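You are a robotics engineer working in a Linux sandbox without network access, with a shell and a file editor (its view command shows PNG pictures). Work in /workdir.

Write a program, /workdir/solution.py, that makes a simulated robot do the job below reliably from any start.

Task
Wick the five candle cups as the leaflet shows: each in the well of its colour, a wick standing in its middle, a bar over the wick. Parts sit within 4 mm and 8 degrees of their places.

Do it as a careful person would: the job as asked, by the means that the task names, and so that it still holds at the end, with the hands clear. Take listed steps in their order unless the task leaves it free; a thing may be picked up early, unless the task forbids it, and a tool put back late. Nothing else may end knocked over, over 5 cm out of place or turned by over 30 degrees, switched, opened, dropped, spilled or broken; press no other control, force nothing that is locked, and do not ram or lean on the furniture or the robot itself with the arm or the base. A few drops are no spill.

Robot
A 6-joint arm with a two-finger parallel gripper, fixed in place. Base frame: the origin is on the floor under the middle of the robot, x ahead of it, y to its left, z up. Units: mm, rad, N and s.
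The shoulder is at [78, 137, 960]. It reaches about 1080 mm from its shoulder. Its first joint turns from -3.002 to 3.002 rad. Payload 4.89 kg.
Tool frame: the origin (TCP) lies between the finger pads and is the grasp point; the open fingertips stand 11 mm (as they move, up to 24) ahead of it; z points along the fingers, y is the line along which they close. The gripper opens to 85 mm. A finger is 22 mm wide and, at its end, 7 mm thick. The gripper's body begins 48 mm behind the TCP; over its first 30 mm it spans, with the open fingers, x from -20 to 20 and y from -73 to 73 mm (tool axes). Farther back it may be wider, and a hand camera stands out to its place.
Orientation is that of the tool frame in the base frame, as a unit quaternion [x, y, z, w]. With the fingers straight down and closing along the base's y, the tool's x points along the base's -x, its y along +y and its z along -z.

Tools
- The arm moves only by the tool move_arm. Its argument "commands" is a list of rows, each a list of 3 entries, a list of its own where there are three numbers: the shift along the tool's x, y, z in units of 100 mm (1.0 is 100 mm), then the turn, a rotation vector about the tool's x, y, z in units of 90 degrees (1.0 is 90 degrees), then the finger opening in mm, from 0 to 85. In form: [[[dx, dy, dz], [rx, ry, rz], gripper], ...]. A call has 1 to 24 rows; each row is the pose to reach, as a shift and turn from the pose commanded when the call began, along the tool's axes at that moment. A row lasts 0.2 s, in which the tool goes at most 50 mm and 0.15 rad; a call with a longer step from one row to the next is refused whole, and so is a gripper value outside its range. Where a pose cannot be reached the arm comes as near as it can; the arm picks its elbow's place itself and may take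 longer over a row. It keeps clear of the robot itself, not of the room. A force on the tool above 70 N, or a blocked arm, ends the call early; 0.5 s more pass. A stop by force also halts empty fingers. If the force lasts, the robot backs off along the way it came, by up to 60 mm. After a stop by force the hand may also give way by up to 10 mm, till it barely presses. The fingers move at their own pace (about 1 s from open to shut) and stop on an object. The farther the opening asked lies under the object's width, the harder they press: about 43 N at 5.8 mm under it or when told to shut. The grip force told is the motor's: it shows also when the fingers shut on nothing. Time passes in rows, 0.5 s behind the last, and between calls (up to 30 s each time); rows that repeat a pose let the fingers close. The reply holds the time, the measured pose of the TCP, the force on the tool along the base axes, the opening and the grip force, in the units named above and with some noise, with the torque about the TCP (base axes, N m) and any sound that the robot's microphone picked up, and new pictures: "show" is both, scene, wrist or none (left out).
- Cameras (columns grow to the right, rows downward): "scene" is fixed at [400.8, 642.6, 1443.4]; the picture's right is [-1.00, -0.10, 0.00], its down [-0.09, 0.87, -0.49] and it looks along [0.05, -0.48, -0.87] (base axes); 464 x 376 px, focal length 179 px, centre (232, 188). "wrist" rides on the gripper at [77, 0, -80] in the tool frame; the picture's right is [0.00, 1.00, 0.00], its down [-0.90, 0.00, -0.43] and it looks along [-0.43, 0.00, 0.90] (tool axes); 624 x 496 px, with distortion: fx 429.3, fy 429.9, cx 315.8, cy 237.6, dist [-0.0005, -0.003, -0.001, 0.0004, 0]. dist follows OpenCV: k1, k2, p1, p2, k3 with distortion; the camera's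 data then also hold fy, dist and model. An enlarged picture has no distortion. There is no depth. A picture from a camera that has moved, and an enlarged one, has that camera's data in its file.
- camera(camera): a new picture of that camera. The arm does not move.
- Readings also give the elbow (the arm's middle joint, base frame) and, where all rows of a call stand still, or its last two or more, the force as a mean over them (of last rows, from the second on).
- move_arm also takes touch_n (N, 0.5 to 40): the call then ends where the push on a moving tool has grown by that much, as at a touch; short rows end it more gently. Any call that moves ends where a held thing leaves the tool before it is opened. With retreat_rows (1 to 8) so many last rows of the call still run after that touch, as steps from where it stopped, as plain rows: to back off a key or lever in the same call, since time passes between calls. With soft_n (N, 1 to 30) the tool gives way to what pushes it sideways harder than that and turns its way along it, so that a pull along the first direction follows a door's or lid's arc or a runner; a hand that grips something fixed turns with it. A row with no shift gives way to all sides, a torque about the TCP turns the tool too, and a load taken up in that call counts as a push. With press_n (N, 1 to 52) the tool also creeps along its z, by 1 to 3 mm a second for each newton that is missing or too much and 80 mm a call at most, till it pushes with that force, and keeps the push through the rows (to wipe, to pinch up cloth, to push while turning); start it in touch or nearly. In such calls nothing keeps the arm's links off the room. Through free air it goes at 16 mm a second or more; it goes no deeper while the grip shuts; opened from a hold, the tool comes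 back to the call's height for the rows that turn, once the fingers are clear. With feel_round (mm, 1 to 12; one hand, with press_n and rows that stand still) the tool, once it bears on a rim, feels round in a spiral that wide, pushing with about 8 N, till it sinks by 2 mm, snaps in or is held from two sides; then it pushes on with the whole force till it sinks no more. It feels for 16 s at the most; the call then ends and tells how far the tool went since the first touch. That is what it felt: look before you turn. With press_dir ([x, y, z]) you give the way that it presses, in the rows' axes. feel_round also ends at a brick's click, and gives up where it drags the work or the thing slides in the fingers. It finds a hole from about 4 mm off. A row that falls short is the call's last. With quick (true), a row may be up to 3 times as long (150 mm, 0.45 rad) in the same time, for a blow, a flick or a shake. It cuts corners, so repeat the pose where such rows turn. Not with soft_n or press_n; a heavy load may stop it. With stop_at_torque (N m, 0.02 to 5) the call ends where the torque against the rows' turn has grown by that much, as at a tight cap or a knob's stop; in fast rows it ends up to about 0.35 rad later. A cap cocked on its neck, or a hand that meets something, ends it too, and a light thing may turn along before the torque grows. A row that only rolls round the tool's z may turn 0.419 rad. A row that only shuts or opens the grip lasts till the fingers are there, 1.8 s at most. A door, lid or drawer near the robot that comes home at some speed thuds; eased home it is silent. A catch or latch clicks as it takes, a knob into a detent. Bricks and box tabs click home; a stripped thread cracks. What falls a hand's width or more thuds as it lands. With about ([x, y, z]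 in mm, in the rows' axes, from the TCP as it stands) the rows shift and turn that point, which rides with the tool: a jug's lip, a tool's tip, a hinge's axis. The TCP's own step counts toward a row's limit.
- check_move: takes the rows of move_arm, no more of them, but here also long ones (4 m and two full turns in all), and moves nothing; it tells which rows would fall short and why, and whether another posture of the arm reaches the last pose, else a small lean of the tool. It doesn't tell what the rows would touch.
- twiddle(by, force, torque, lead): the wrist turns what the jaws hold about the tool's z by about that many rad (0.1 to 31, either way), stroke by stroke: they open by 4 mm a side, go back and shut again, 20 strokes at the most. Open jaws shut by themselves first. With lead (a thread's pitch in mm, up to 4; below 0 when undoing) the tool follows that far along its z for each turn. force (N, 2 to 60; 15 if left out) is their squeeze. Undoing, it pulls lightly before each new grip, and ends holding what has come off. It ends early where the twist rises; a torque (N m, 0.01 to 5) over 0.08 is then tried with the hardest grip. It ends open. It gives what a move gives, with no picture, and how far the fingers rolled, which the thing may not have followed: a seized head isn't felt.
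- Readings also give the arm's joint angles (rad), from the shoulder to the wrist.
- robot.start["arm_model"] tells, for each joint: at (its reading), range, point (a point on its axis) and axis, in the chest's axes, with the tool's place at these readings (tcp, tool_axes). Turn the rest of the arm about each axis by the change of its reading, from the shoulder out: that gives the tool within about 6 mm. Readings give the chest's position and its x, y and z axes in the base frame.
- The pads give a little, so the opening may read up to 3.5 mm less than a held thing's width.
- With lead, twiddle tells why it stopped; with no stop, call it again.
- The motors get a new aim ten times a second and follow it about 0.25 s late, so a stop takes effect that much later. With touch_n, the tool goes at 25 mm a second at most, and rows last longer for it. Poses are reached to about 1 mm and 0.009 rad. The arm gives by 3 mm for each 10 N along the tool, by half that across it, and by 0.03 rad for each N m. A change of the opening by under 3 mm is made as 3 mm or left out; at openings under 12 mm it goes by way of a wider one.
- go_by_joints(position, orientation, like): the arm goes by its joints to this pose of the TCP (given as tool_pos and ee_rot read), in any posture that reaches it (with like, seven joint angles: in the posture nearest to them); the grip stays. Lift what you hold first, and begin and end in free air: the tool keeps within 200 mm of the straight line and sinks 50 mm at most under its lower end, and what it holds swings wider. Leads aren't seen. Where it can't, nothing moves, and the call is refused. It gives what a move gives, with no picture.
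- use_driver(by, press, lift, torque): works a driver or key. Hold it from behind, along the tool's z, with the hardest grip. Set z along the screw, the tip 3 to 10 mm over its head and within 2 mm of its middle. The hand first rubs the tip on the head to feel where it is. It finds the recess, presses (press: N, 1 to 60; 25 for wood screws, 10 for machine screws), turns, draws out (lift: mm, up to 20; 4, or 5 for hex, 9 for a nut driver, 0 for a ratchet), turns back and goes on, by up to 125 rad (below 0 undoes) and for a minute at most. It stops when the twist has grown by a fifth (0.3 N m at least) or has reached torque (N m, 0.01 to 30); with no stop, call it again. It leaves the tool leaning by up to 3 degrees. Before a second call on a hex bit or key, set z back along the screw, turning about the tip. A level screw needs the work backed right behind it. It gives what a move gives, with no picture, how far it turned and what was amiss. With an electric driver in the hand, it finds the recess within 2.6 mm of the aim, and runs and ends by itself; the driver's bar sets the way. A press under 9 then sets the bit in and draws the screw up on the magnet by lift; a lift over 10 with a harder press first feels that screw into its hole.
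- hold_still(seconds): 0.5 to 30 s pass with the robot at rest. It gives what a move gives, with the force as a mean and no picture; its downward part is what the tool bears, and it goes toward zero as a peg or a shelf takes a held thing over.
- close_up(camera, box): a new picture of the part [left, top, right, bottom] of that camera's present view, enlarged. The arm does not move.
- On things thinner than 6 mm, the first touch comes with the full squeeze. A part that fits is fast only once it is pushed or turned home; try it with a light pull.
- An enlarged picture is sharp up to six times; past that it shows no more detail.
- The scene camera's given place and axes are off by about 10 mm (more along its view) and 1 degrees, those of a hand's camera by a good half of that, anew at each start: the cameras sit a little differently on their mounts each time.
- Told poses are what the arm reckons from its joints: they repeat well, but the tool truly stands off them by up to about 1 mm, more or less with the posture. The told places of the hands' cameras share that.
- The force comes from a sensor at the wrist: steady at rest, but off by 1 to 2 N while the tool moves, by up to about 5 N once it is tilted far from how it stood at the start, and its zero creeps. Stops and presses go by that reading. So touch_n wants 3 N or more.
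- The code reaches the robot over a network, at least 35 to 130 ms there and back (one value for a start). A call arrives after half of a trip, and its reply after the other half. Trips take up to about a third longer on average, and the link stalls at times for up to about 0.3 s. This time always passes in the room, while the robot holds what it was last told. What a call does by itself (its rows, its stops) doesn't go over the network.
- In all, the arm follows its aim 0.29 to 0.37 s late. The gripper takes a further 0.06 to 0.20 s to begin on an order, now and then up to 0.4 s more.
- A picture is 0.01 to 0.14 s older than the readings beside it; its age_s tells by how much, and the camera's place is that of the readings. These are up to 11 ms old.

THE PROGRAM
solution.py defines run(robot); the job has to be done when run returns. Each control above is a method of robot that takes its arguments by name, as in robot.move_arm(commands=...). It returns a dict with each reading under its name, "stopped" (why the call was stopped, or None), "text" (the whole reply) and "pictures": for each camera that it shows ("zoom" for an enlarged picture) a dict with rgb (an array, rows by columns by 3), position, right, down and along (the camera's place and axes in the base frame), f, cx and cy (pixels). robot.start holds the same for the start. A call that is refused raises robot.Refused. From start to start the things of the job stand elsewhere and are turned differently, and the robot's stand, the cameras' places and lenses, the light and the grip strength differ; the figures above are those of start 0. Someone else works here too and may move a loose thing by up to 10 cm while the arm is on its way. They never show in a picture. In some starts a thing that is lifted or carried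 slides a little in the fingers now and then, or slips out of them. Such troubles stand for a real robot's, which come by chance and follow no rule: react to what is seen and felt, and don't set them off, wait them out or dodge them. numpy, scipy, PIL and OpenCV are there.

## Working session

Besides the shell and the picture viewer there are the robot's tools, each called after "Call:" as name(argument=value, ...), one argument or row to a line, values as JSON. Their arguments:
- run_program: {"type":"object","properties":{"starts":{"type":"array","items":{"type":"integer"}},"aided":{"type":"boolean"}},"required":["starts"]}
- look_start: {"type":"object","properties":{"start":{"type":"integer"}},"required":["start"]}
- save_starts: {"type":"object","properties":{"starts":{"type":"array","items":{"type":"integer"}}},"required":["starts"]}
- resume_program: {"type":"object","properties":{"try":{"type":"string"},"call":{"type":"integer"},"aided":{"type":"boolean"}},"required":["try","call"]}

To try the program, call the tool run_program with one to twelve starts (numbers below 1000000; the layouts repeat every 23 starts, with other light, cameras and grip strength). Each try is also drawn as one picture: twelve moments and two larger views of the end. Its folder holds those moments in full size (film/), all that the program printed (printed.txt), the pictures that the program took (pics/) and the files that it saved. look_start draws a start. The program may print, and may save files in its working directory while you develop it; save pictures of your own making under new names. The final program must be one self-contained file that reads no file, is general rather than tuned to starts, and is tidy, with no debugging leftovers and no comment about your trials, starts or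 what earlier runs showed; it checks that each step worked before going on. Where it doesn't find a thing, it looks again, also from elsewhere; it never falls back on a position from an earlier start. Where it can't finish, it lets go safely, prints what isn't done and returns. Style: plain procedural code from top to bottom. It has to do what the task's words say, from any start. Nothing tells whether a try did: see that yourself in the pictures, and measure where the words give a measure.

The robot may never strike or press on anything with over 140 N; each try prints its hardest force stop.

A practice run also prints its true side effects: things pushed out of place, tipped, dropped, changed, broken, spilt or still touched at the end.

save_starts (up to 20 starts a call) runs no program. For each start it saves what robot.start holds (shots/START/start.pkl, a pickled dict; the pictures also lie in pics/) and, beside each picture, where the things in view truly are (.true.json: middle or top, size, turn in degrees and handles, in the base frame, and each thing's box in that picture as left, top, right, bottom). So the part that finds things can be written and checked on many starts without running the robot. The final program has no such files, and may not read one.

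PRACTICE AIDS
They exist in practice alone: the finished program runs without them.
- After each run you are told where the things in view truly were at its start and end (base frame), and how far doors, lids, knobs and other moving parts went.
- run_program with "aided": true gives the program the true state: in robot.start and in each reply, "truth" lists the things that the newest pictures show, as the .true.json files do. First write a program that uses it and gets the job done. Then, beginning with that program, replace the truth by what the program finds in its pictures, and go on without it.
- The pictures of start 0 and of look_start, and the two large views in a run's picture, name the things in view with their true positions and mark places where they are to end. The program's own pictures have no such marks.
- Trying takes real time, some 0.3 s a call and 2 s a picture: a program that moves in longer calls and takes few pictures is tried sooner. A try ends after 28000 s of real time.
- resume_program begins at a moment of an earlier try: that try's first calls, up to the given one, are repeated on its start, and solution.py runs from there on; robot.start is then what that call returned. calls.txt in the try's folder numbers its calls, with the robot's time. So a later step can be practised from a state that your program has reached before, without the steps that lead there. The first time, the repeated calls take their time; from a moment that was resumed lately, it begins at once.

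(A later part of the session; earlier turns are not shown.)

```bash
cd /workdir; wc -l src/*; cat src/a_shapes.py src/b_vision.py
```

```text
  254 src/a_shapes.py
  290 src/b_vision.py
  219 src/c_find.py
  191 src/d_motion.py
  154 src/e_plan.py
  121 src/f_look.py
  249 src/g_job.py
   52 src/z_debug.py
 1530 total
"""Wick five candle cups: cups into the wells of their colours, then wicks, then bars.

Lengths are in mm. A pose is a 4 x 4 matrix in the base frame. A part's own frame lies at its
middle, with z pointing up when it stands as it should.
"""
import itertools
from functools import lru_cache
from types import SimpleNamespace as Record

import cv2
import numpy as np
from numpy.linalg import inv, norm
from scipy.spatial.transform import Rotation

X, Y, Z = np.eye(3)

CAMERA_PLACE = (77, 0, -80)
CAMERA_AXES = np.array([(0, 1, 0), (-0.9028, 0, -0.43), (-0.43, 0, 0.9028)]).T

# The jig's and the board's frames lie in their top faces, with x along their length.
JIG_SIZE = (370, 96, 25)
WELLS = np.array([(72.0 * k, 8, 0) for k in range(-2, 3)])
LABELS = np.array([(72.0 * k, -34, 0.5) for k in range(-2, 3)])
WELL_DEPTH = 12
CUP_FLOOR = 6.5
BOARD_SIZE = (860, 300, 9)
RAILS = [(x, 35, 6) for x in (233, 267, 333, 367)]
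RAIL_SIZE = (6, 140, 12)
KINDS = ("cup", "wick", "bar")
HALF_HEIGHT = {"cup": 27.5, "wick": 40, "bar": 6}
ROD_RADIUS = 1.75
BAR_PROFILE = [(33, 6), (-33, 6), (-33, -6), (-28.7, -6), (-27, -2), (27, -2), (28.7, -6), (33, -6)]


# ---------------------------------------------------------------- poses

def frame(rotation=np.eye(3), position=(0, 0, 0)):
    pose = np.eye(4)
    pose[:3, :3], pose[:3, 3] = rotation, position
    return pose


def shift(*offset):
    return frame(position=offset)


def turn(axis, degrees):
    return frame(Rotation.from_rotvec(np.radians(degrees) * np.asarray(axis)).as_matrix())


def twist(vector):
    return frame(Rotation.from_rotvec(vector[3:]).as_matrix(), vector[:3])


def twist_of(pose):
    return np.r_[pose[:3, 3], Rotation.from_matrix(pose[:3, :3]).as_rotvec()]


def carry(pose, points):
    return np.asarray(points) @ pose[:3, :3].T + pose[:3, 3]


def unit(vector):
    return vector / (norm(vector, axis=-1, keepdims=True) + 1e-12)


def angle(a, b):
    return np.degrees(np.arccos(np.clip(unit(a) @ unit(b), -1, 1)))


def heading(vector):
    return np.degrees(np.arctan2(vector[1], vector[0]))


def distance(a, b):
    return norm(a[:3, 3] - b[:3, 3])


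def about_axis(position, axis):
    """Pose of a round part with this axis; its y is level."""
    return shift(*position) @ turn(Z, heading(axis)) @ turn(Y, angle(axis, Z))


def grid(*axes):
    return np.array(list(itertools.product(*axes)), float)


def span(half, step):
    return np.arange(-half, half + 0.01, step)


# ---------------------------------------------------------------- outlines
# An outline's row holds a point, the edge's direction and the normals of the two faces there.

def line(a, b, normal, other=None, step=4.0):
    a, b = np.array(a, float), np.array(b, float)
    count = max(2, int(norm(b - a) / step))
    along = (np.arange(count)[:, None] + 0.5) / count
    rest = np.r_[unit(b - a), normal, normal if other is None else other]
    return np.c_[a + along * (b - a), np.tile(rest, (count, 1))]


def ring(centre, radius, count, up=0, out=0):
    """A circle between a face looking up (1) or down (-1) and one looking out (1) or in (-1)."""
    turns = 2 * np.pi * np.arange(count) / count
    spokes = np.c_[np.cos(turns), np.sin(turns), np.zeros(count)]
    return np.c_[centre + radius * spokes, np.cross(Z, spokes),
                 np.tile(up * Z, (count, 1)), out * spokes]


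def rectangle(centre, length, width, step):
    corners = centre + np.array([(1, 1, 0), (-1, 1, 0), (-1, -1, 0), (1, -1, 0)]) * (length / 2, width / 2, 0)
    return np.vstack([line(corners[k - 1], corners[k], Z, step=step) for k in range(4)])


def bar_edges():
    corners = np.array([(x, 0, z) for x, z in BAR_PROFILE])
    normals = unit(np.cross(Y, np.roll(corners, 1, axis=0) - corners)) * -1
    edges = [ring(6 * Z, 2.75, 12, up=1), ring(-2 * Z, 5, 12, up=-1)]
    for k, corner in enumerate(corners):
        edges += [line(corners[k - 1] + side, corner + side, normals[k], side, step=6)
                  for side in (8 * Y, -8 * Y)]
        if corner[2] != -2:
            edges.append(line(corner - 8 * Y, corner + 8 * Y, normals[k], normals[(k + 1) % 8], step=2.5))
    return np.vstack(edges)


def finger_edges():
    """The light strips and the pads' rims of the fully open fingers, in the tool's frame."""
    ends = [((11, 44.15, -24), (11, 44.15, 4)), ((11, 49.25, -24), (11, 49.25, 4)),
            ((11, 44.7, -26.2), (11, 48.6, -26.2)), ((9.7, 44.2, 9.7), (9.7, 48, 9.7)),
            ((-11, 42.6, -20), (-11, 42.6, 4)), ((-6, 42.6, 11), (6, 42.6, 11))]
    return np.vstack([line(a * side, b * side, X, step=norm(a - b) / 8)
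                      for a, b in np.array(ends) for side in ((1, 1, 1), (1, -1, 1))])


EDGES = {
    "jig": np.vstack([rectangle(np.zeros(3), *JIG_SIZE[:2], 8)]
                     + [rectangle(label, 60, 20, 6) for label in LABELS]
                     + [ring(well, 26.65, 24, up=1) for well in WELLS]),
    "board": np.vstack([rectangle(np.zeros(3), *BOARD_SIZE[:2], 12)]
                       + [rectangle(rail + 6 * Z, *RAIL_SIZE[:2], 16) for rail in RAILS]),
    "fingers": finger_edges(),
    "cup": np.vstack([ring(26.9 * Z, 25.7, 36, up=1, out=1), ring(-26.9 * Z, 25.7, 36, up=-1, out=1)]),
    "wick": ring(-39.5 * Z, 9.9, 20, up=1, out=1),
    "bar": bar_edges(),
}
CUP_LIP = ring(26.9 * Z, 22.5, 36, out=1)
CUP_LINING = ring(22.5 * Z, 22.4, 36, out=-1)


def outline(kind, eye):
    """The edges that show from the point eye, in the thing's own frame."""
    edges = [EDGES[kind]]
    if kind in ("cup", "wick"):
        radius, low, high = (26, -25, 25) if kind == "cup" else (ROD_RADIUS, -33, 38)
        toward = unit(eye * (1, 1, 0))
        side = np.cross(Z, toward)
        sine = radius / max(norm(eye[:2]), radius)
        if sine < 0.9:
            for sign in (1, -1):
                foot = radius * (sine * toward + sign * np.sqrt(1 - sine ** 2) * side)
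                edges.append(line(foot + low * Z, foot + high * Z, unit(eye)))
        if kind == "cup" and eye[2] > 40:
            edges += [CUP_LIP, CUP_LINING]
        if kind == "wick":
            end = 38.6 * Z + 1.4 * np.cross(unit(eye - 40 * Z), side)
            edges.append(line(end - 0.4 * side, end + 0.4 * side, unit(eye), step=0.2))
    edges = np.vstack(edges)
    sight = eye - edges[:, :3]
    return edges[((sight * edges[:, 6:9]).sum(1) > 0) | ((sight * edges[:, 9:]).sum(1) > 0)]


def fingertip(gap):
    """How far the fingertips stand ahead of the TCP at this opening."""
    return np.interp(gap, (0, 16, 35, 52, 66, 85), (23.8, 24.1, 22.9, 20.5, 17.2, 11))


def finger_boxes(gap):
    """Lowest and highest corners of boxes around the finger on the tool's +y side."""
    half, tip = gap / 2, fingertip(gap)
    return [((-11, half, tip - 38), (11, half + 7, tip)),
            ((-7.5, half + 7, tip - 38), (7.5, half + 13, tip - 9)),
            ((-14, half + 1, tip - 62), (14, half + 19, tip - 36)),
            ((-20, half + 12, tip - 85), (20, half + 31 + 0.2 * (85 - gap), tip - 44))]



def extent(kind, pose):
    """The lowest and the highest level of a part."""
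    heights = carry(pose, np.vstack([EDGES[kind][:, :3], HALF_HEIGHT[kind] * Z]))[:, 2]
    return heights.min(), heights.max()


# ---------------------------------------------------------------- solids

def solid(pose, half, radius=0.0, wall=0.0, margin=1.5, comfort=8.0):
    """A box, widened by a radius around its z; with a wall's thickness, only its sides.

    The hand has to stay `margin` away from it, and would rather stay `comfort` farther.
    """
    return Record(inverse=inv(pose), half=np.array(half, float), radius=radius, wall=wall,
                  margin=margin, comfort=comfort)


def gap_to(body, points):
    """How far these points lie outside a solid."""
    beyond = abs(carry(body.inverse, points)) - body.half
    x, y, z = beyond[..., 0], beyond[..., 1], beyond[..., 2]
    side = np.hypot(np.maximum(x, 0), np.maximum(y, 0)) + np.minimum(np.maximum(x, y), 0) - body.radius
    if body.wall:
        side = abs(side + body.wall / 2) - body.wall / 2
    return np.hypot(np.maximum(side, 0), np.maximum(z, 0)) + np.minimum(np.maximum(side, z), 0)


def part_solids(kind, pose):
    if kind == "cup":
        return [solid(pose, (0, 0, 27.5), 26, wall=3.7), solid(pose @ shift(0, 0, -25), (0, 0, 2.5), 26)]
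    if kind == "wick":
        return [solid(pose, (0, 0, 40), ROD_RADIUS, margin=6), solid(pose @ shift(0, 0, -39), (0, 0, 1), 10)]
    return [solid(pose @ shift(0, 0, 2), (33, 8, 4))]


def surroundings(world):
    """The leaflet that leans behind the board, the wall behind it and the tray beside the board."""
    leaflet = world.board @ shift(0, 164, -BOARD_SIZE[2]) @ turn(X, -36) @ shift(0, 30, 165)
    return [solid(leaflet, (215, 30, 165), margin=18),
            solid(world.board @ shift(0, 480, 0), (2000, 100, 2000), margin=25),
            solid(world.board @ shift(-620, -180, 0), (150, 260, 102), margin=12)]


def obstacles(world, *ignored):
    """The solids of everything that stands on the table, but for the ignored parts."""
    bodies = [solid(world.jig @ shift(0, 0, -JIG_SIZE[2] / 2), np.array(JIG_SIZE) / 2)]
    bodies += [solid(world.board @ shift(*rail), np.array(RAIL_SIZE) / 2, margin=1, comfort=4)
               for rail in RAILS]
    for part in world.parts:
        if not any(part is other for other in ignored):
            bodies += part_solids(part.kind, part.pose)
    return bodies + surroundings(world)


def close_to(bodies, point, radius):
    return [body for body in bodies if gap_to(body, point) < radius]


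def ground(world, points):
    """The height of the table, the board or the jig under these points."""
    points = np.asarray(points, float)
    heights = np.full(points.shape[:-1], world.board[2, 3] - BOARD_SIZE[2])
    for pose, size in ((world.board, BOARD_SIZE), (world.jig, JIG_SIZE)):
        inside = (abs(carry(inv(pose), points)[..., :2]) < np.array(size[:2]) / 2).all(-1)
        heights = np.where(inside, pose[2, 3], heights)
    return heights

# ---------------------------------------------------------------- pictures

def make_view(picture, gap, mount):
    """An undistorted picture with its edge strengths and the camera's corrected pose."""
    lens = np.array([[picture["f"], 0, picture["cx"]],
                     [0, picture.get("fy", picture["f"]), picture["cy"]], [0, 0, 1]])
    rgb = cv2.undistort(picture["rgb"], lens, np.array(picture.get("dist", np.zeros(5))))
    smooth = cv2.GaussianBlur(rgb.astype(np.float32), (0, 0), 0.7)
    gx, gy = cv2.Sobel(smooth, -1, 1, 0) / 8, cv2.Sobel(smooth, -1, 0, 1) / 8
    axes = Rotation.from_matrix(np.c_[picture["right"], picture["down"], picture["along"]])
    told = frame(axes.as_matrix(), picture["position"])
    view = Record(lens=lens, rgb=smooth, gap=gap, told=told, spread={}, screens=[],
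                  tool=told @ inv(frame(CAMERA_AXES, CAMERA_PLACE)),
                  tensor=np.dstack([(gx * gx).sum(2), (gx * gy).sum(2), (gy * gy).sum(2)]))
    set_mount(view, mount)
    return view


def set_mount(view, mount):
    """Correct the camera's pose and mark the pixels that the fingers leave free."""
    view.camera = view.told @ mount
    view.free = np.zeros(view.rgb.shape[:2], np.uint8)
    view.free[4:-4, 4:-4] = 1
    for (low, high), side in itertools.product(finger_boxes(view.gap), (1, -1)):
        corners = project(view, carry(view.tool, grid(*zip(low, high)) * (1, side, 1)))
        cv2.fillConvexPoly(view.free, cv2.convexHull(corners.astype(np.int32)), 0)
    view.free = cv2.erode(view.free, np.ones((5, 5), np.uint8))


def project(view, points):
    rays = (points - view.camera[:3, 3]) @ (view.camera[:3, :3] @ view.lens.T)
    return rays[..., :2] / np.maximum(rays[..., 2:], 1)


def on_level(view, pixels, height):
    """Where the rays through these pixels meet the level plane at this height."""
    rays = np.c_[pixels, np.ones(len(pixels))] @ inv(view.lens).T @ view.camera[:3, :3].T
    return view.camera[:3, 3] + rays * (height - view.camera[2, 3]) / np.minimum(rays[:, 2:], -0.05)


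def sample(image, pixels, mode=cv2.INTER_LINEAR):
    maps = np.atleast_2d(pixels[..., 0]), np.atleast_2d(pixels[..., 1])
    values = cv2.remap(image, maps[0].astype(np.float32), maps[1].astype(np.float32), mode)
    return values.reshape(pixels.shape[:-1] + image.shape[2:])


def in_sight(view, points):
    return sample(view.free, project(view, points), cv2.INTER_NEAREST) > 0


def hue_and_saturation(rgb):
    hsv = cv2.cvtColor(np.float32(rgb).reshape(-1, 1, 3), cv2.COLOR_RGB2HSV).reshape(np.shape(rgb))
    return hsv[..., 0], hsv[..., 1]


def hue_gap(a, b):
    return abs((a - b + 180) % 360 - 180)


def colour_at(views, points):
    """The median colour of those of the points that the views show."""
    seen = np.vstack([sample(view.rgb, project(view, points))[in_sight(view, points) & unscreened(view, points)]
                      for view in views])
    return np.median(seen, axis=0) if len(seen) else np.zeros(3)


# ---------------------------------------------------------------- fitting outlines to pictures

LOOSE = (10, 10, 10, 0.5, 0.5, 0.5)
FLAT = (20, 20, 0.01, 1e-5, 1e-5, 0.5)
LEAST_SHARE = {"cup": 0.25, "wick": 0.25, "bar": 0.42, "jig": 0.1, "board": 0.1}


def screened(views, bodies, point, radius=45):
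    """The views, with those solids noted in them that may hide what lies around a point."""
    copies = []
    for view in views:
        sight = point + np.arange(0, 120, 10)[:, None] * unit(view.camera[:3, 3] - point)
        screens = [body for body in bodies if gap_to(body, sight).min() < radius]
        copies.append(Record(**{**vars(view), "screens": screens}))
    return copies


def unscreened(view, points):
    sights = points[:, None] + np.arange(3, 110, 3)[:, None] * unit(view.camera[:3, 3] - points)[:, None]
    return np.all([np.ones(len(points))] + [gap_to(body, sights).min(1) > 0.3 for body in view.screens], axis=0)


def drawn(view, kind, pose):
    """The outline's points that no solid hides, their pixels and normals, and the count of all."""
    edges = outline(kind, carry(inv(pose), view.camera[:3, 3]))
    total = len(edges)
    if view.screens:
        edges = edges[unscreened(view, carry(pose, edges[:, :3]))]
    points = carry(pose, edges[:, :3])
    pixels = project(view, points)
    along = unit(project(view, points + 0.1 * edges[:, 3:6] @ pose[:3, :3].T) - pixels)
    return points, pixels, along[:, ::-1] * (-1, 1), total


def strength(tensor, normal):
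    """How much steeper the picture is across a line with this normal than along it."""
    nx, ny = normal[..., 0], normal[..., 1]
    across = tensor[..., 0] * nx * nx + 2 * tensor[..., 1] * nx * ny + tensor[..., 2] * ny * ny
    along = tensor[..., 0] + tensor[..., 2] - across
    return np.maximum(np.sqrt(np.maximum(across, 0)) - np.sqrt(np.maximum(along, 0)), 0)


def evidence(steepness):
    return steepness ** 2 / (steepness ** 2 + 16)


def match(view, kind, pose, reach):
    """For each outline point in sight: the picture's edge within reach (pixels) across it."""
    points, pixels, normals, total = drawn(view, kind, pose)
    if kind != "fingers" and len(points):
        keep = in_sight(view, points)
        points, pixels, normals = points[keep], pixels[keep], normals[keep]
    if len(points) < 6:
        return None
    steps = span(reach + 0.5, 0.5)
    tensor = sample(view.tensor, pixels[:, None] + steps[:, None] * normals[:, None], cv2.INTER_CUBIC)
    profile = strength(tensor, normals[:, None])
    before, here, after = profile[:, :-2], profile[:, 1:-1], profile[:, 2:]
    merit = (here >= before) * (here > after) * evidence(here) * here ** 0.25
    best = np.arange(len(points)), np.argmax(merit * np.exp(-(steps[1:-1] / reach) ** 2), axis=1)
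    bend = np.minimum(before[best] - 2 * here[best] + after[best], -1e-6)
    offset = steps[1:-1][best[1]] + np.clip(0.25 * (before[best] - after[best]) / bend, -0.25, 0.25)
    return Record(points=points, pixels=pixels, normals=normals, offset=offset,
                  weight=evidence(here[best]) * (merit[best] > 0), share=len(points) / total)


def equations(view, found, reach, about):
    """Weighted rows that tell how a twist in the frame `about` moves the outline onto the edges."""
    rays = (found.points - view.camera[:3, 3]) @ view.camera[:3, :3]
    slope = found.normals * np.diag(view.lens)[:2] / rays[:, 2:]
    pull = np.c_[slope, -(slope * rays[:, :2]).sum(1) / rays[:, 2]] @ view.camera[:3, :3].T @ about[:3, :3]
    weight = np.sqrt(found.weight / (1 + (3 * found.offset / reach) ** 2))
    rows = np.c_[pull, np.cross(carry(inv(about), found.points), pull)]
    return rows * weight[:, None], found.offset * weight


def fit(views, kind, pose, reaches=(5, 5, 4, 3, 2, 2), slack=LOOSE):
    """Draw a pose onto the pictures' edges; slack (mm and rad, base axes) ties it to where it began."""
    prior = pose
    stiffness = np.diag(1 / np.array(slack)) @ np.kron(np.eye(2), pose[:3, :3])
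    for reach in reaches:
        rows, sides = [stiffness], [stiffness @ twist_of(inv(pose) @ prior)]
        for view in views:
            found = match(view, kind, pose, reach)
            if found:
                row, side = equations(view, found, reach, pose)
                rows.append(row)
                sides.append(side)
        pose = pose @ twist(np.linalg.lstsq(np.vstack(rows), np.concatenate(sides), rcond=None)[0])
    return pose


def agreement(view, kind, pose):
    """The part of the outline that lies on edges of the picture; None if too little is in sight."""
    found = match(view, kind, pose, 3)
    if not found or found.share < LEAST_SHARE[kind]:
        return None
    leeway = max(0.9, 190 / distance(view.camera, pose))
    return np.mean(found.weight * np.exp(-0.5 * (found.offset / leeway) ** 2))


def score(views, kind, pose, least=1):
    """The mean agreement of the views, without the worst third, in which the thing may be hidden."""
    marks = sorted((m for m in (agreement(view, kind, pose) for view in views) if m is not None),
                   reverse=True)
    return np.mean(marks[:len(marks) - len(marks) // 3]) if len(marks) >= least else 0.0


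def coarse_tensor(view, blur):
    """Edge directions with evened-out strength, spread by so many pixels."""
    if blur not in view.spread:
        power = view.tensor[..., :1] + view.tensor[..., 2:]
        even = view.tensor / (power + 30)
        ridge = np.dstack([even[..., 0] - even[..., 2], 2 * even[..., 1]])
        view.spread[blur] = cv2.GaussianBlur(ridge, (0, 0), blur) * (0.5 + 0.5 * blur)
    return view.spread[blur]


def sweep(views, kind, pose, offsets, blur):
    """The best of many shifts (base axes) of a pose, with a rough mark for it."""
    total, count = np.zeros(len(offsets)), np.full(len(offsets), 20.0)
    for view in views:
        points, _, normals, _ = drawn(view, kind, pose)
        if len(points) == 0:
            continue
        pixels = project(view, points + offsets[:, None])
        doubled = np.c_[normals[:, 0] ** 2 - normals[:, 1] ** 2, 2 * normals[:, 0] * normals[:, 1]]
        free = sample(view.free, pixels, cv2.INTER_NEAREST) if kind != "fingers" else 1.0
        marks = np.clip((sample(coarse_tensor(view, blur), pixels) * doubled).sum(2), 0, 1)
        total += (marks * free).sum(1)
        count += (np.ones_like(marks) * free).sum(1)
    best = np.argmax(total / count)
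    return shift(*offsets[best]) @ pose, total[best] / count[best]


def best_fit(views, kind, guesses, offsets, blur, tries=3, least=1, slack=LOOSE):
    """Sweep every guess, fit the most promising ones, and give the best pose with its score."""
    swept = sorted((sweep(views, kind, guess, offsets, blur) for guess in guesses),
                   key=lambda pair: -pair[1])
    reaches = (2 * blur + 2, 2 * blur + 1, 4, 3, 3, 2, 2)
    poses = [fit(views, kind, pose, reaches, slack=slack) for pose, _ in swept[:tries]]
    return max(((pose, score(views, kind, pose, least)) for pose in poses), key=lambda pair: pair[1])


# ---------------------------------------------------------------- the jig, the camera's mount, the board

def spot_jig(view):
    """A rough pose of the jig from its row of coloured labels, or None."""
    hue, saturation = hue_and_saturation(view.rgb)
    blobs = []
    for low, high in ((44, 70), (80, 170), (190, 245), (250, 310), (315, 368)):
        mask = (hue_gap(hue, (low + high) / 2) < (high - low) / 2) & (saturation > 0.22) & (view.free > 0)
        mask = cv2.morphologyEx(np.uint8(mask), cv2.MORPH_OPEN, np.ones((7, 7), np.uint8))
        _, _, stats, centres = cv2.connectedComponentsWithStats(mask)
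        blobs += [(low, centre) for centre, area in zip(centres[1:], stats[1:, 4]) if 200 < area < 6000]
    eye, guesses = view.camera[:3, 3], []
    spots = [(colour, on_level(view, [centre], eye[2] - 1)[0] - eye) for colour, centre in blobs]
    for (colour, a), (other, b) in itertools.permutations(spots, 2):
        drop = 72 / norm(b - a)
        if colour == other or not 250 < drop < 650:
            continue
        for k in range(4):
            guess = shift(*(eye + drop * a)) @ turn(Z, heading(b - a)) @ shift(*-LABELS[k])
            near = {c for c, spot in spots
                    if norm(carry(guess, LABELS) - eye - drop * spot, axis=1).min() < 12}
            if len(near) >= 3:
                guesses.append(guess)
    if not guesses:
        return None
    offsets = grid(span(6, 3), span(6, 3), span(12, 6))
    pose, mark = best_fit([view], "jig", guesses, offsets, 3, tries=5, slack=(20, 20, 20, 0.02, 0.02, 0.5))
    return pose if mark > 0.4 else None


def centre_on_fingers(views):
    """A shift of the camera's mount that lets the open fingers' outline fall on them."""
    riding = [Record(**{**vars(view), "camera": inv(view.tool) @ view.told}) for view in views]
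    axes, pose = riding[0].camera[:3, :3], np.eye(4)
    for offsets, blur in ((grid(span(12, 1), span(12, 1), span(28, 2)), 2.5),
                          (grid(span(2, 0.4), span(2, 0.4), span(4, 0.8)), 1)):
        pose, _ = sweep(riding, "fingers", pose, offsets @ axes.T, blur)
    return shift(*(-pose[:3, 3] @ axes))


def calibrate(views, jig):
    """The camera's true pose relative to its told one, from the fingers and the jig, and the jig."""
    mount = centre_on_fingers(views)
    for view in views:
        set_mount(view, mount)
    jig, _ = sweep(views, "jig", jig, grid(span(12, 3), span(12, 3), span(24, 3)), 4)
    for reach in (10, 10, 8, 6, 4, 3, 3, 2, 2, 2):
        rows, sides = [np.diag([0.01] * 3 + [1] * 3 + [0.05] * 3 + [20] * 3)], [np.zeros(12)]
        for view in views:
            found = match(view, "jig", jig, reach)
            if found:
                row, side = equations(view, found, reach, jig)
                rows.append(np.c_[row, -equations(view, found, reach, view.camera)[0]])
                sides.append(side)
            row, side = equations(view, match(view, "fingers", view.tool, 3), 3, view.camera)
            rows.append(np.c_[0 * row, -row])
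            sides.append(side)
        step = np.linalg.lstsq(np.vstack(rows), np.concatenate(sides), rcond=None)[0]
        jig, mount = jig @ twist(step[:6]), mount @ twist(step[6:])
        for view in views:
            set_mount(view, mount)
    return mount, shift(*jig[:3, 3]) @ turn(Z, heading(jig[:3, 0]))


def facing_robot(jig):
    """The jig's frame, turned so that its y points away from the robot."""
    return jig if jig[:2, 1] @ jig[:2, 3] > 0 else jig @ turn(Z, 180)


def find_board(views, jig):
    guesses = [facing_robot(jig) @ shift(0, -100, -JIG_SIZE[2]) @ turn(Z, yaw) for yaw in span(8, 2)]
    pose, _ = best_fit(views, "board", guesses, grid(span(120, 8), span(120, 8), [0]), 4, slack=FLAT)
    return shift(*pose[:3, 3]) @ turn(Z, heading(pose[:3, 0]))


def label_colours(views, jig):
    patch = grid(span(20, 10), span(5, 5), [0])
    return np.array([colour_at(views, carry(jig, label + patch)) for label in LABELS])
```

```bash
cd /workdir; cat src/c_find.py src/d_motion.py
```

```text
# ---------------------------------------------------------------- finding the parts

MAP_STEP = 1.5
ACCEPT = {"cup": 0.45, "wick": 0.5, "bar": 0.5}


def ground_map(world):
    """A grid of points on the ground, over the board and the table around it."""
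    x, y = np.meshgrid(span(570, MAP_STEP), np.arange(-390, 280, MAP_STEP))
    points = carry(world.board, np.dstack([x, y, 0 * x]))
    points[..., 2] = ground(world, points)
    return points


def open_ground(world, points):
    """Which points of a map are taken up neither by the surroundings nor by a known part."""
    bodies = surroundings(world) + [solid(part.pose, (0, 0, 45), 26) for part in world.parts if part.kind == "cup"]
    return np.all([gap_to(body, points) > body.margin for body in bodies], axis=0)


def map_of(views, points, layer):
    """The mean of layer(view, pixels) over the views that show each point of a grid."""
    total, count = 0, 0
    for view in views:
        pixels = project(view, points)
        free = sample(view.free, pixels, cv2.INTER_NEAREST)[..., None]
        total, count = total + np.atleast_3d(layer(view, pixels)) * free, count + free
    return np.float32(total / np.maximum(count, 1.3))


def peaks(values, count, least, spacing):
    rows, columns = np.nonzero((values >= cv2.dilate(values, np.ones((spacing, spacing)))) & (values > least))
    order = np.argsort(-values[rows, columns])[:count]
    return list(zip(rows[order], columns[order]))


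def stroke(degrees, length, along=0.0, across=0.0):
    """A filter that averages a map over a line at this heading and offset."""
    kernel = np.zeros((55, 55), np.float32)
    points = carry(turn(Z, degrees), grid(along + span(length / 2, 0.5), [across], [0]))
    columns, rows = np.int32(np.round(27 + points[:, :2] / MAP_STEP)).T
    np.add.at(kernel, (rows, columns), 1 / len(points))
    return kernel


def has_colour(rgb, label):
    """Where a picture has a label's colour; yellow is judged strictly, to tell it from wood."""
    (hue, saturation), (tint, vivid) = hue_and_saturation(rgb), hue_and_saturation(label)
    leeway, share = (6, 0.8) if 30 < tint < 70 else (20, 0.6)
    return (hue_gap(hue, tint) < leeway) & (saturation > share * vivid)


def cup_colour(world, views, pose):
    """The number of the well whose label has the colour of the cup at this pose, or None."""
    votes = np.zeros(len(world.colours))
    for view in views:
        edges = outline("cup", carry(inv(pose), view.camera[:3, 3]))
        points = carry(pose, edges[np.hypot(edges[:, 0], edges[:, 1]) > 25, :3] * (0.93, 0.93, 0.97))
        seen = sample(view.rgb, project(view, points))[in_sight(view, points) & unscreened(view, points)]
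        if len(seen):
            votes += [has_colour(seen, label).mean() / len(views) for label in world.colours]
    return int(np.argmax(votes)) if votes.max() > 0.2 else None


def mouth_up(world, views, pose, colour):
    """The cup's pose, turned over if its coloured base shows where its mouth should be."""
    vote = 0
    for view in views:
        eye = carry(inv(pose), view.camera[:3, 3])
        end = carry(pose, ring(np.sign(eye[2]) * 27.5 * Z, 9, 12)[:, :3])
        if abs(unit(eye)[2]) > 0.3 and (in_sight(view, end) & unscreened(view, end)).all():
            vote += unit(eye)[2] * (0.5 - has_colour(sample(view.rgb, project(view, end)), world.colours[colour]).mean())
    return pose if vote >= 0 else pose @ turn(Y, 180)


def cup_seeds(world, views):
    seeds = [part.pose[:3, 3] for part in world.parts if part.kind == "cup"]
    known = len(seeds)
    for view, label in itertools.product(views, world.colours):
        mask = np.uint8(has_colour(view.rgb, label)) & view.free
        mask = cv2.morphologyEx(mask, cv2.MORPH_CLOSE, np.ones((5, 5), np.uint8))
        for contour in cv2.findContours(mask, cv2.RETR_EXTERNAL, cv2.CHAIN_APPROX_SIMPLE)[0]:
            centre, sides, _ = cv2.minAreaRect(contour)
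            spot = on_level(view, [centre], world.board[2, 3] + 33)[0]
            scale = (spot - view.camera[:3, 3]) @ view.camera[:3, 2] / view.lens[0, 0]
            local = carry(inv(world.board), spot)
            if (40 < min(sides) * scale and max(sides) * scale < 125 and abs(local[0]) < 570
                    and -390 < local[1] < 260 and all(norm(spot - seed) > 14 for seed in seeds)):
                seeds.append(spot)
    for seed in seeds[known:]:
        place = shift(seed[0], seed[1], ground(world, seed) + 27)
        guesses = ([place, shift(0, 0, -WELL_DEPTH) @ place]
                   + [shift(0, 0, -3) @ place @ turn(Z, yaw) @ turn(Y, 17) for yaw in range(0, 360, 45)]
                   + [place @ turn(Z, yaw) @ turn(Y, 90) for yaw in range(0, 180, 15)])
        yield guesses, grid(span(15, 3), span(15, 3), [-7, 0, 7])


def wick_seeds(world, views):
    for view in views:
        light = view.rgb.min(axis=2)
        ridge = cv2.morphologyEx(light, cv2.MORPH_TOPHAT, np.ones((11, 11)))
        view.ridge = cv2.dilate(np.minimum(ridge / (0.3 * light + 10), 1), np.ones((2, 2)))
    points = ground_map(world)
    free = open_ground(world, points)
    levels = [map_of(views, points + height * Z, lambda view, pixels: sample(view.ridge, pixels))[..., 0]
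              for height in (5, 15, 30, 45, 60, 75)]
    for spot in peaks((np.mean(levels[1:], axis=0) + np.min(levels[1:], axis=0)) * free, 12, 0.6, 9):
        yield [shift(*(points[spot] + 40 * Z))], grid(span(4, 1), span(4, 1), [0])
    yaws = np.arange(0, 180, 4)
    lines = np.array([cv2.filter2D(levels[0], -1, stroke(yaw, 70)) for yaw in yaws])
    for spot in peaks((lines.max(0) - np.median(lines, axis=0)) * free, 10, 0.3, 21):
        way = turn(Z, yaws[np.argmax(lines[:, spot[0], spot[1]])] + heading(world.board[:3, 0]))
        place = shift(*(points[spot] + 6 * Z)) @ way
        yield ([place @ turn(Z, yaw) @ turn(Y, tilt) for yaw in (0, 180) for tilt in (96, 89)],
               grid(span(15, 1.5), span(3, 1), [-3, 0, 3]) @ way[:3, :3].T)
    for cup in [part for part in world.parts if part.kind == "cup"]:
        foot = cup.pose @ shift(0, 0, CUP_FLOOR - 27.5)
        yield ([foot @ shift(0, 0, 40)] + [foot @ turn(Z, yaw) @ turn(Y, tilt) @ shift(0, 0, 40 + tilt / 6)
                                           for yaw in range(0, 360, 30) for tilt in (8, 18, 28)],
               grid(span(10, 2), span(10, 2), [0]))


def bar_seeds(world, views):
    def edges_and_greyness(view, pixels):
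        flat = sample(view.rgb, pixels)
        gx, gy = cv2.Sobel(flat, -1, 1, 0) / 8, cv2.Sobel(flat, -1, 0, 1) / 8
        xx, xy, yy = (gx * gx).sum(2), (gx * gy).sum(2), (gy * gy).sum(2)
        grey = flat.min(2) > 0.66 * flat.max(2)
        return np.dstack([(xx - yy) / (xx + yy + 30), 2 * xy / (xx + yy + 30), grey])

    points, yaws, best = ground_map(world), np.arange(0, 180, 7.5), 0
    for height in (11, 18):
        cosine, sine, grey = cv2.split(map_of(views, points + height * Z, edges_and_greyness))
        marks = []
        for yaw in yaws:
            across = cosine * np.cos(np.radians(2 * yaw)) + sine * np.sin(np.radians(2 * yaw))
            sides = [cv2.filter2D(np.maximum(-across, 0), -1, stroke(yaw, 60, across=y)) for y in (7, -7)]
            ends = cv2.filter2D(np.maximum(across, 0), -1,
                                stroke(yaw + 90, 10, across=32.5) + stroke(yaw + 90, 10, across=-32.5))
            inside = cv2.filter2D(grey, -1, stroke(yaw, 60))
            marks.append((np.minimum(*sides) + 0.3 * ends) * inside ** 2)
        best = np.maximum(best, np.float32(marks))
    for spot in peaks(best.max(0) * open_ground(world, points), 22, 0.25, 11):
        way = turn(Z, yaws[np.argmax(best[:, spot[0], spot[1]])] + heading(world.board[:3, 0]))
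        place = shift(*(points[spot] + 8 * Z)) @ way
        yield ([place @ turn(Y, pitch) @ turn(X, roll) for pitch in (0, 11, -11)
                for roll in (0, 28, -28, 90, -90, 180)],
               grid(span(6, 2), span(6, 2), span(7.5, 2.5)) @ way[:3, :3].T)
    for cup in [part for part in world.parts if part.kind == "cup"]:
        yield ([cup.pose @ shift(0, 0, 30) @ turn(Z, yaw) for yaw in range(0, 180, 10)],
               grid(span(21, 3), span(21, 3), [0, 3]))


def body_points(kind, pose):
    """Points that lie well inside a part's material."""
    if kind == "cup":
        return carry(pose, np.vstack([ring(height * Z, 24, 12)[:, :3] for height in (-10, 10, 25)]))
    return carry(pose, grid([0], [0], span(36, 4)) if kind == "wick" else grid(span(30, 5), [-4, 4], [3]))


def is_possible(world, kind, pose):
    """Whether a part could be at this pose: on something, but not inside anything."""
    points = body_points(kind, pose)
    gaps = np.min([gap_to(body, points) for body in obstacles(world)], axis=0)
    heights = points[:, 2] - ground(world, points)
    in_cup = kind == "wick" and any(part.kind == "cup" and distance(part.pose, pose) < 35 for part in world.parts)
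    if in_cup:
        return True
    sunk = np.mean((gaps < -0.5) | (heights < -0.5))
    return sunk < 0.15 and min(gaps.min(), heights.min()) < (22 if kind == "cup" else 13)


def settled(world, kind, pose):
    """The pose of a cup or wick that stands flat on the ground, put exactly there."""
    height = ground(world, pose[:3, 3]) + HALF_HEIGHT[kind]
    if kind == "bar" or abs(pose[2, 3] - height) > 2.5 or angle(pose[:3, 2], Z) > 2.5:
        return pose
    return shift(*pose[:2, 3], height) @ turn(Z, heading(pose[:3, 0]))


def looks_pale(views, kind, pose):
    colour = colour_at(views, body_points(kind, pose))
    return colour.min() > 0.6 * colour.max()


def views_of(views, point, count=5):
    """The nearest views that show a point."""
    showing = [view for view in views if in_sight(view, point[None])[0]]
    return sorted(showing, key=lambda view: norm(view.camera[:3, 3] - point))[:count]


def forget(world, *parts):
    world.parts = [other for other in world.parts if not any(other is part for part in parts)]


def add_parts(world, views, kind):
    """Add the parts of this kind that two of the views show and that aren't known yet."""
    found, bodies = [], obstacles(world)
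    for guesses, offsets in {"cup": cup_seeds, "wick": wick_seeds, "bar": bar_seeds}[kind](world, views):
        near = screened(views_of(views, guesses[0][:3, 3]), bodies, guesses[0][:3, 3])
        if len(near) < 2:
            continue
        pose, mark = best_fit(near, kind, guesses, offsets, 2 if kind == "cup" else 1.2, tries=4, least=2)
        colour = cup_colour(world, near, pose) if kind == "cup" else None
        if colour is not None:
            pose = fit(near, kind, mouth_up(world, near, pose, colour))
            mark = score(near, kind, pose, least=2)
        if mark > ACCEPT[kind] and (colour is not None if kind == "cup" else looks_pale(near, kind, pose)):
            found.append(Record(kind=kind, pose=settled(world, kind, pose), mark=mark, colour=colour, failures=0))
    for part in sorted(found, key=lambda part: -part.mark):
        same = [other for other in world.parts if other.kind == kind]
        twins = [other for other in same if kind == "cup" and other.colour == part.colour]
        wanted = not twins and len(same) < len(WELLS)
        if ((wanted or part.mark > 0.68) and all(distance(part.pose, other.pose) > 13 for other in same)
                and not any(twin is other for twin in twins for other in found)
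                and is_possible(world, kind, part.pose)):
            forget(world, *twins)
            world.parts.append(part)

# ---------------------------------------------------------------- the arm's reach and the room around the hand

ARM_REACH = 815
ROLL_LIMIT = 2.9
TRAVEL_HEIGHT = 88


class Trouble(Exception):
    """A step didn't go as expected."""


def wrist_joints(world, position, pointing):
    """The middles of the wrist's three joints for this place and direction of the tool."""
    third = position - 242 * pointing
    x, y, _ = third - world.shoulder
    swing = np.arctan2(y, x) - np.arcsin(min(1, 133.5 / np.hypot(x, y)))
    side = np.array([-np.sin(swing), np.cos(swing), 0])
    second = third - 100 * unit(np.cross(pointing, side))
    return second - 133.5 * side, second, third


def reach_left(world, tool):
    return ARM_REACH - norm(wrist_joints(world, tool[:3, 3], tool[:3, 2])[0] - world.shoulder)


def roll_of(world, tool):
    """The angle of the arm's last joint at this pose."""
    _, second, third = wrist_joints(world, tool[:3, 3], tool[:3, 2])
    x, y, _ = (third - second) @ tool[:3, :3]
    return np.arctan2(y, -x)


def rolled(world, position, pointing, roll):
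    """The tool's pose with this place, direction and angle of the last joint."""
    _, second, third = wrist_joints(world, position, pointing)
    y = np.cross(third - second, pointing) / 100
    return frame(np.c_[np.cross(y, pointing), y, pointing], position) @ turn(Z, np.degrees(roll))


def pointing_down(yaw, pitch=0):
    return turn(Z, yaw) @ turn(Y, 180 + pitch)


def lean(tool):
    return angle(tool[:3, 2], -Z)


def way_out(tool):
    """The steepest direction in which the hand can leave without brushing what lies between the pads."""
    return unit(Z - tool[2, 1] * tool[:3, 1])


def backed_off(tool, height):
    return shift(*way_out(tool) * height / way_out(tool)[2]) @ tool


@lru_cache(maxsize=None)
def hand_balls(gap):
    """Balls (place in the tool's frame, radius) that make up the fingers, the body and the camera."""
    def filled(low, high, step, radius):
        points = grid(*[np.linspace(a, b, int(np.ceil((b - a) / step)) + 1) for a, b in zip(low, high)])
        return np.c_[points, np.full(len(points), radius)]

    finger = np.vstack([filled(*box, step, radius)
                        for box, step, radius in zip(finger_boxes(gap), (4, 6, 8, 11), (0, 0, 1, 3))])
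    camera = filled((-16, -14, -17), (16, 14, -5), 11, 9)
    camera[:, :3] = carry(frame(CAMERA_AXES, CAMERA_PLACE), camera[:, :3])
    return np.vstack([finger, finger * (1, -1, 1, 1), camera, filled((-16, -40, -80), (16, 40, -54), 11, 6),
                      filled((30, 0, -120), (70, 0, -110), 20, 20), filled((0, 0, -200), (0, 0, -115), 20, 46)])


def arm_balls(world, tool, gap):
    balls = hand_balls(round(gap))
    first, second, third = wrist_joints(world, tool[:3, 3], tool[:3, 2])
    wrist = np.vstack([np.linspace(third - 20 * tool[:3, 2], second, 4), np.linspace(second, first, 5)])
    return np.vstack([carry(tool, balls[:, :3]), wrist]), np.r_[balls[:, 3], np.full(len(wrist), 66)]


def crowding(world, bodies, tool, gap):
    """A cost for how near the hand comes to these solids; infinite if it meets one or the ground."""
    points, radii = arm_balls(world, tool, gap)
    if (points[:, 2] - radii - ground(world, points)).min() < 0:
        return np.inf
    cost = 0
    for body in bodies:
        if body.margin > 10 or (gap_to(body, points[::7]) - radii[::7]).min() < 50:
            spare = (gap_to(body, points) - radii).min() - body.margin
            if spare < 0:
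                return np.inf
            cost = max(cost, max(0, body.comfort - spare) ** 2 / 3)
    return cost


def underside(world, tool):
    """The level of the lowest point of the hand and of what it holds."""
    points, radii = arm_balls(world, tool, world.opening)
    level = (points[:, 2] - radii).min()
    return min(level, extent(world.held.kind, tool @ world.in_hand)[0]) if world.held else level


# ---------------------------------------------------------------- moving

def take_reply(world, reply):
    """Note the readings; with a picture, give its view. The camera's pose is the finer reading."""
    world.reply, world.gap, view = reply, reply["finger_gap"], None
    world.tool = frame(Rotation.from_quat(reply["ee_rot"]).as_matrix(), reply["tool_pos"] + world.offset)
    if "wrist" in (reply.get("pictures") or {}):
        view = make_view(reply["pictures"]["wrist"], world.gap, world.mount)
        world.offset = view.tool[:3, 3] - reply["tool_pos"]
        world.tool = view.tool
    return view


def in_steps(start, poses, step):
    """The poses with as many more between them as the limits of a row ask for."""
    path = []
    for pose in poses:
        change = twist_of(inv(start) @ pose)
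        count = int(max(norm(change[:3]) / step, norm(change[3:]) / 0.14)) + 1
        path += [start @ twist(change * (k + 1) / count) for k in range(count)]
        start = pose
    return path


def move(world, poses, step=45, picture=False, **options):
    """Go through the poses, or until a call is stopped; gives the view from the end if asked."""
    view, done = None, 0
    while done < len(poses):
        rows, last = [], world.tool
        while done < len(poses) and len(rows) < 24:
            path = in_steps(last, [poses[done]], step)
            if len(rows) + len(path) <= 24:
                done += 1
            rows += path[:24 - len(rows)]
            last = rows[-1]
        changes = [twist_of(inv(world.tool) @ pose) for pose in rows]
        commands = [[list(change[:3] / 100), list(change[3:] / (np.pi / 2)), world.opening] for change in changes]
        show = {"show": "wrist"} if picture and done == len(poses) else {}
        view = take_reply(world, world.robot.move_arm(commands=commands, **options, **show))
        if world.reply["stopped"]:
            break
    return view


def move_freely(world, poses, step=45, picture=False):
    """Move where nothing should be met; before a picture, let the arm come to rest."""
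    view = move(world, poses + poses[-1:] * (2 if picture else 0), step, picture)
    if world.reply["stopped"]:
        raise Trouble(world.reply["stopped"])
    return view


def feel_down(world, poses, force):
    """Move until something is touched, and tell by how much the last pose's height was missed."""
    move(world, poses, step=20, touch_n=force)
    return world.tool[2, 3] - poses[-1][2, 3]


def set_opening(world, opening):
    world.opening = float(np.clip(opening, 0, 85))
    move(world, [world.tool])


def aloft(world, tool):
    """The pose, raised if need be until the hand and its load pass over everything on the table."""
    return backed_off(tool, max(0, world.jig[2, 3] + TRAVEL_HEIGHT - underside(world, tool)))


def swing(world, start, end):
    """Poses from one to another, with the last joint turning within its range."""
    rolls = roll_of(world, start), roll_of(world, end)
    count = int(max(distance(start, end) / 43, abs(rolls[1] - rolls[0]) / 0.125,
                    angle(start[:3, 2], end[:3, 2]) / 7)) + 1
    return [rolled(world, start[:3, 3] * (1 - k) + end[:3, 3] * k, unit(start[:3, 2] * (1 - k) + end[:3, 2] * k),
                   rolls[0] * (1 - k) + rolls[1] * k) for k in np.arange(1, count + 1) / count]


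def travel(world, goal, picture=False):
    """Go up, across and down to a pose; by way of the room before the board if the direct way is barred."""
    start, end = aloft(world, world.tool), aloft(world, goal)
    middle = carry(world.board, (np.clip(carry(inv(world.board), (start + end)[:3, 3] / 2)[0], -150, 150), -120, 160))
    hub = rolled(world, middle, -Z, (roll_of(world, start) + roll_of(world, end)) / 2)
    for stops in ([start, end], [start, hub, end]):
        path = [aloft(world, pose) for a, b in zip(stops, stops[1:]) for pose in swing(world, a, b)]
        if all(reach_left(world, pose) > 2 and crowding(world, surroundings(world), pose, world.opening) < np.inf
               for pose in path):
            break
    rise = [start, start] if distance(start, world.tool) > 5 else []
    sink = [end, goal] if distance(end, goal) > 1 else []
    return move_freely(world, rise + path + sink, picture=picture)
```

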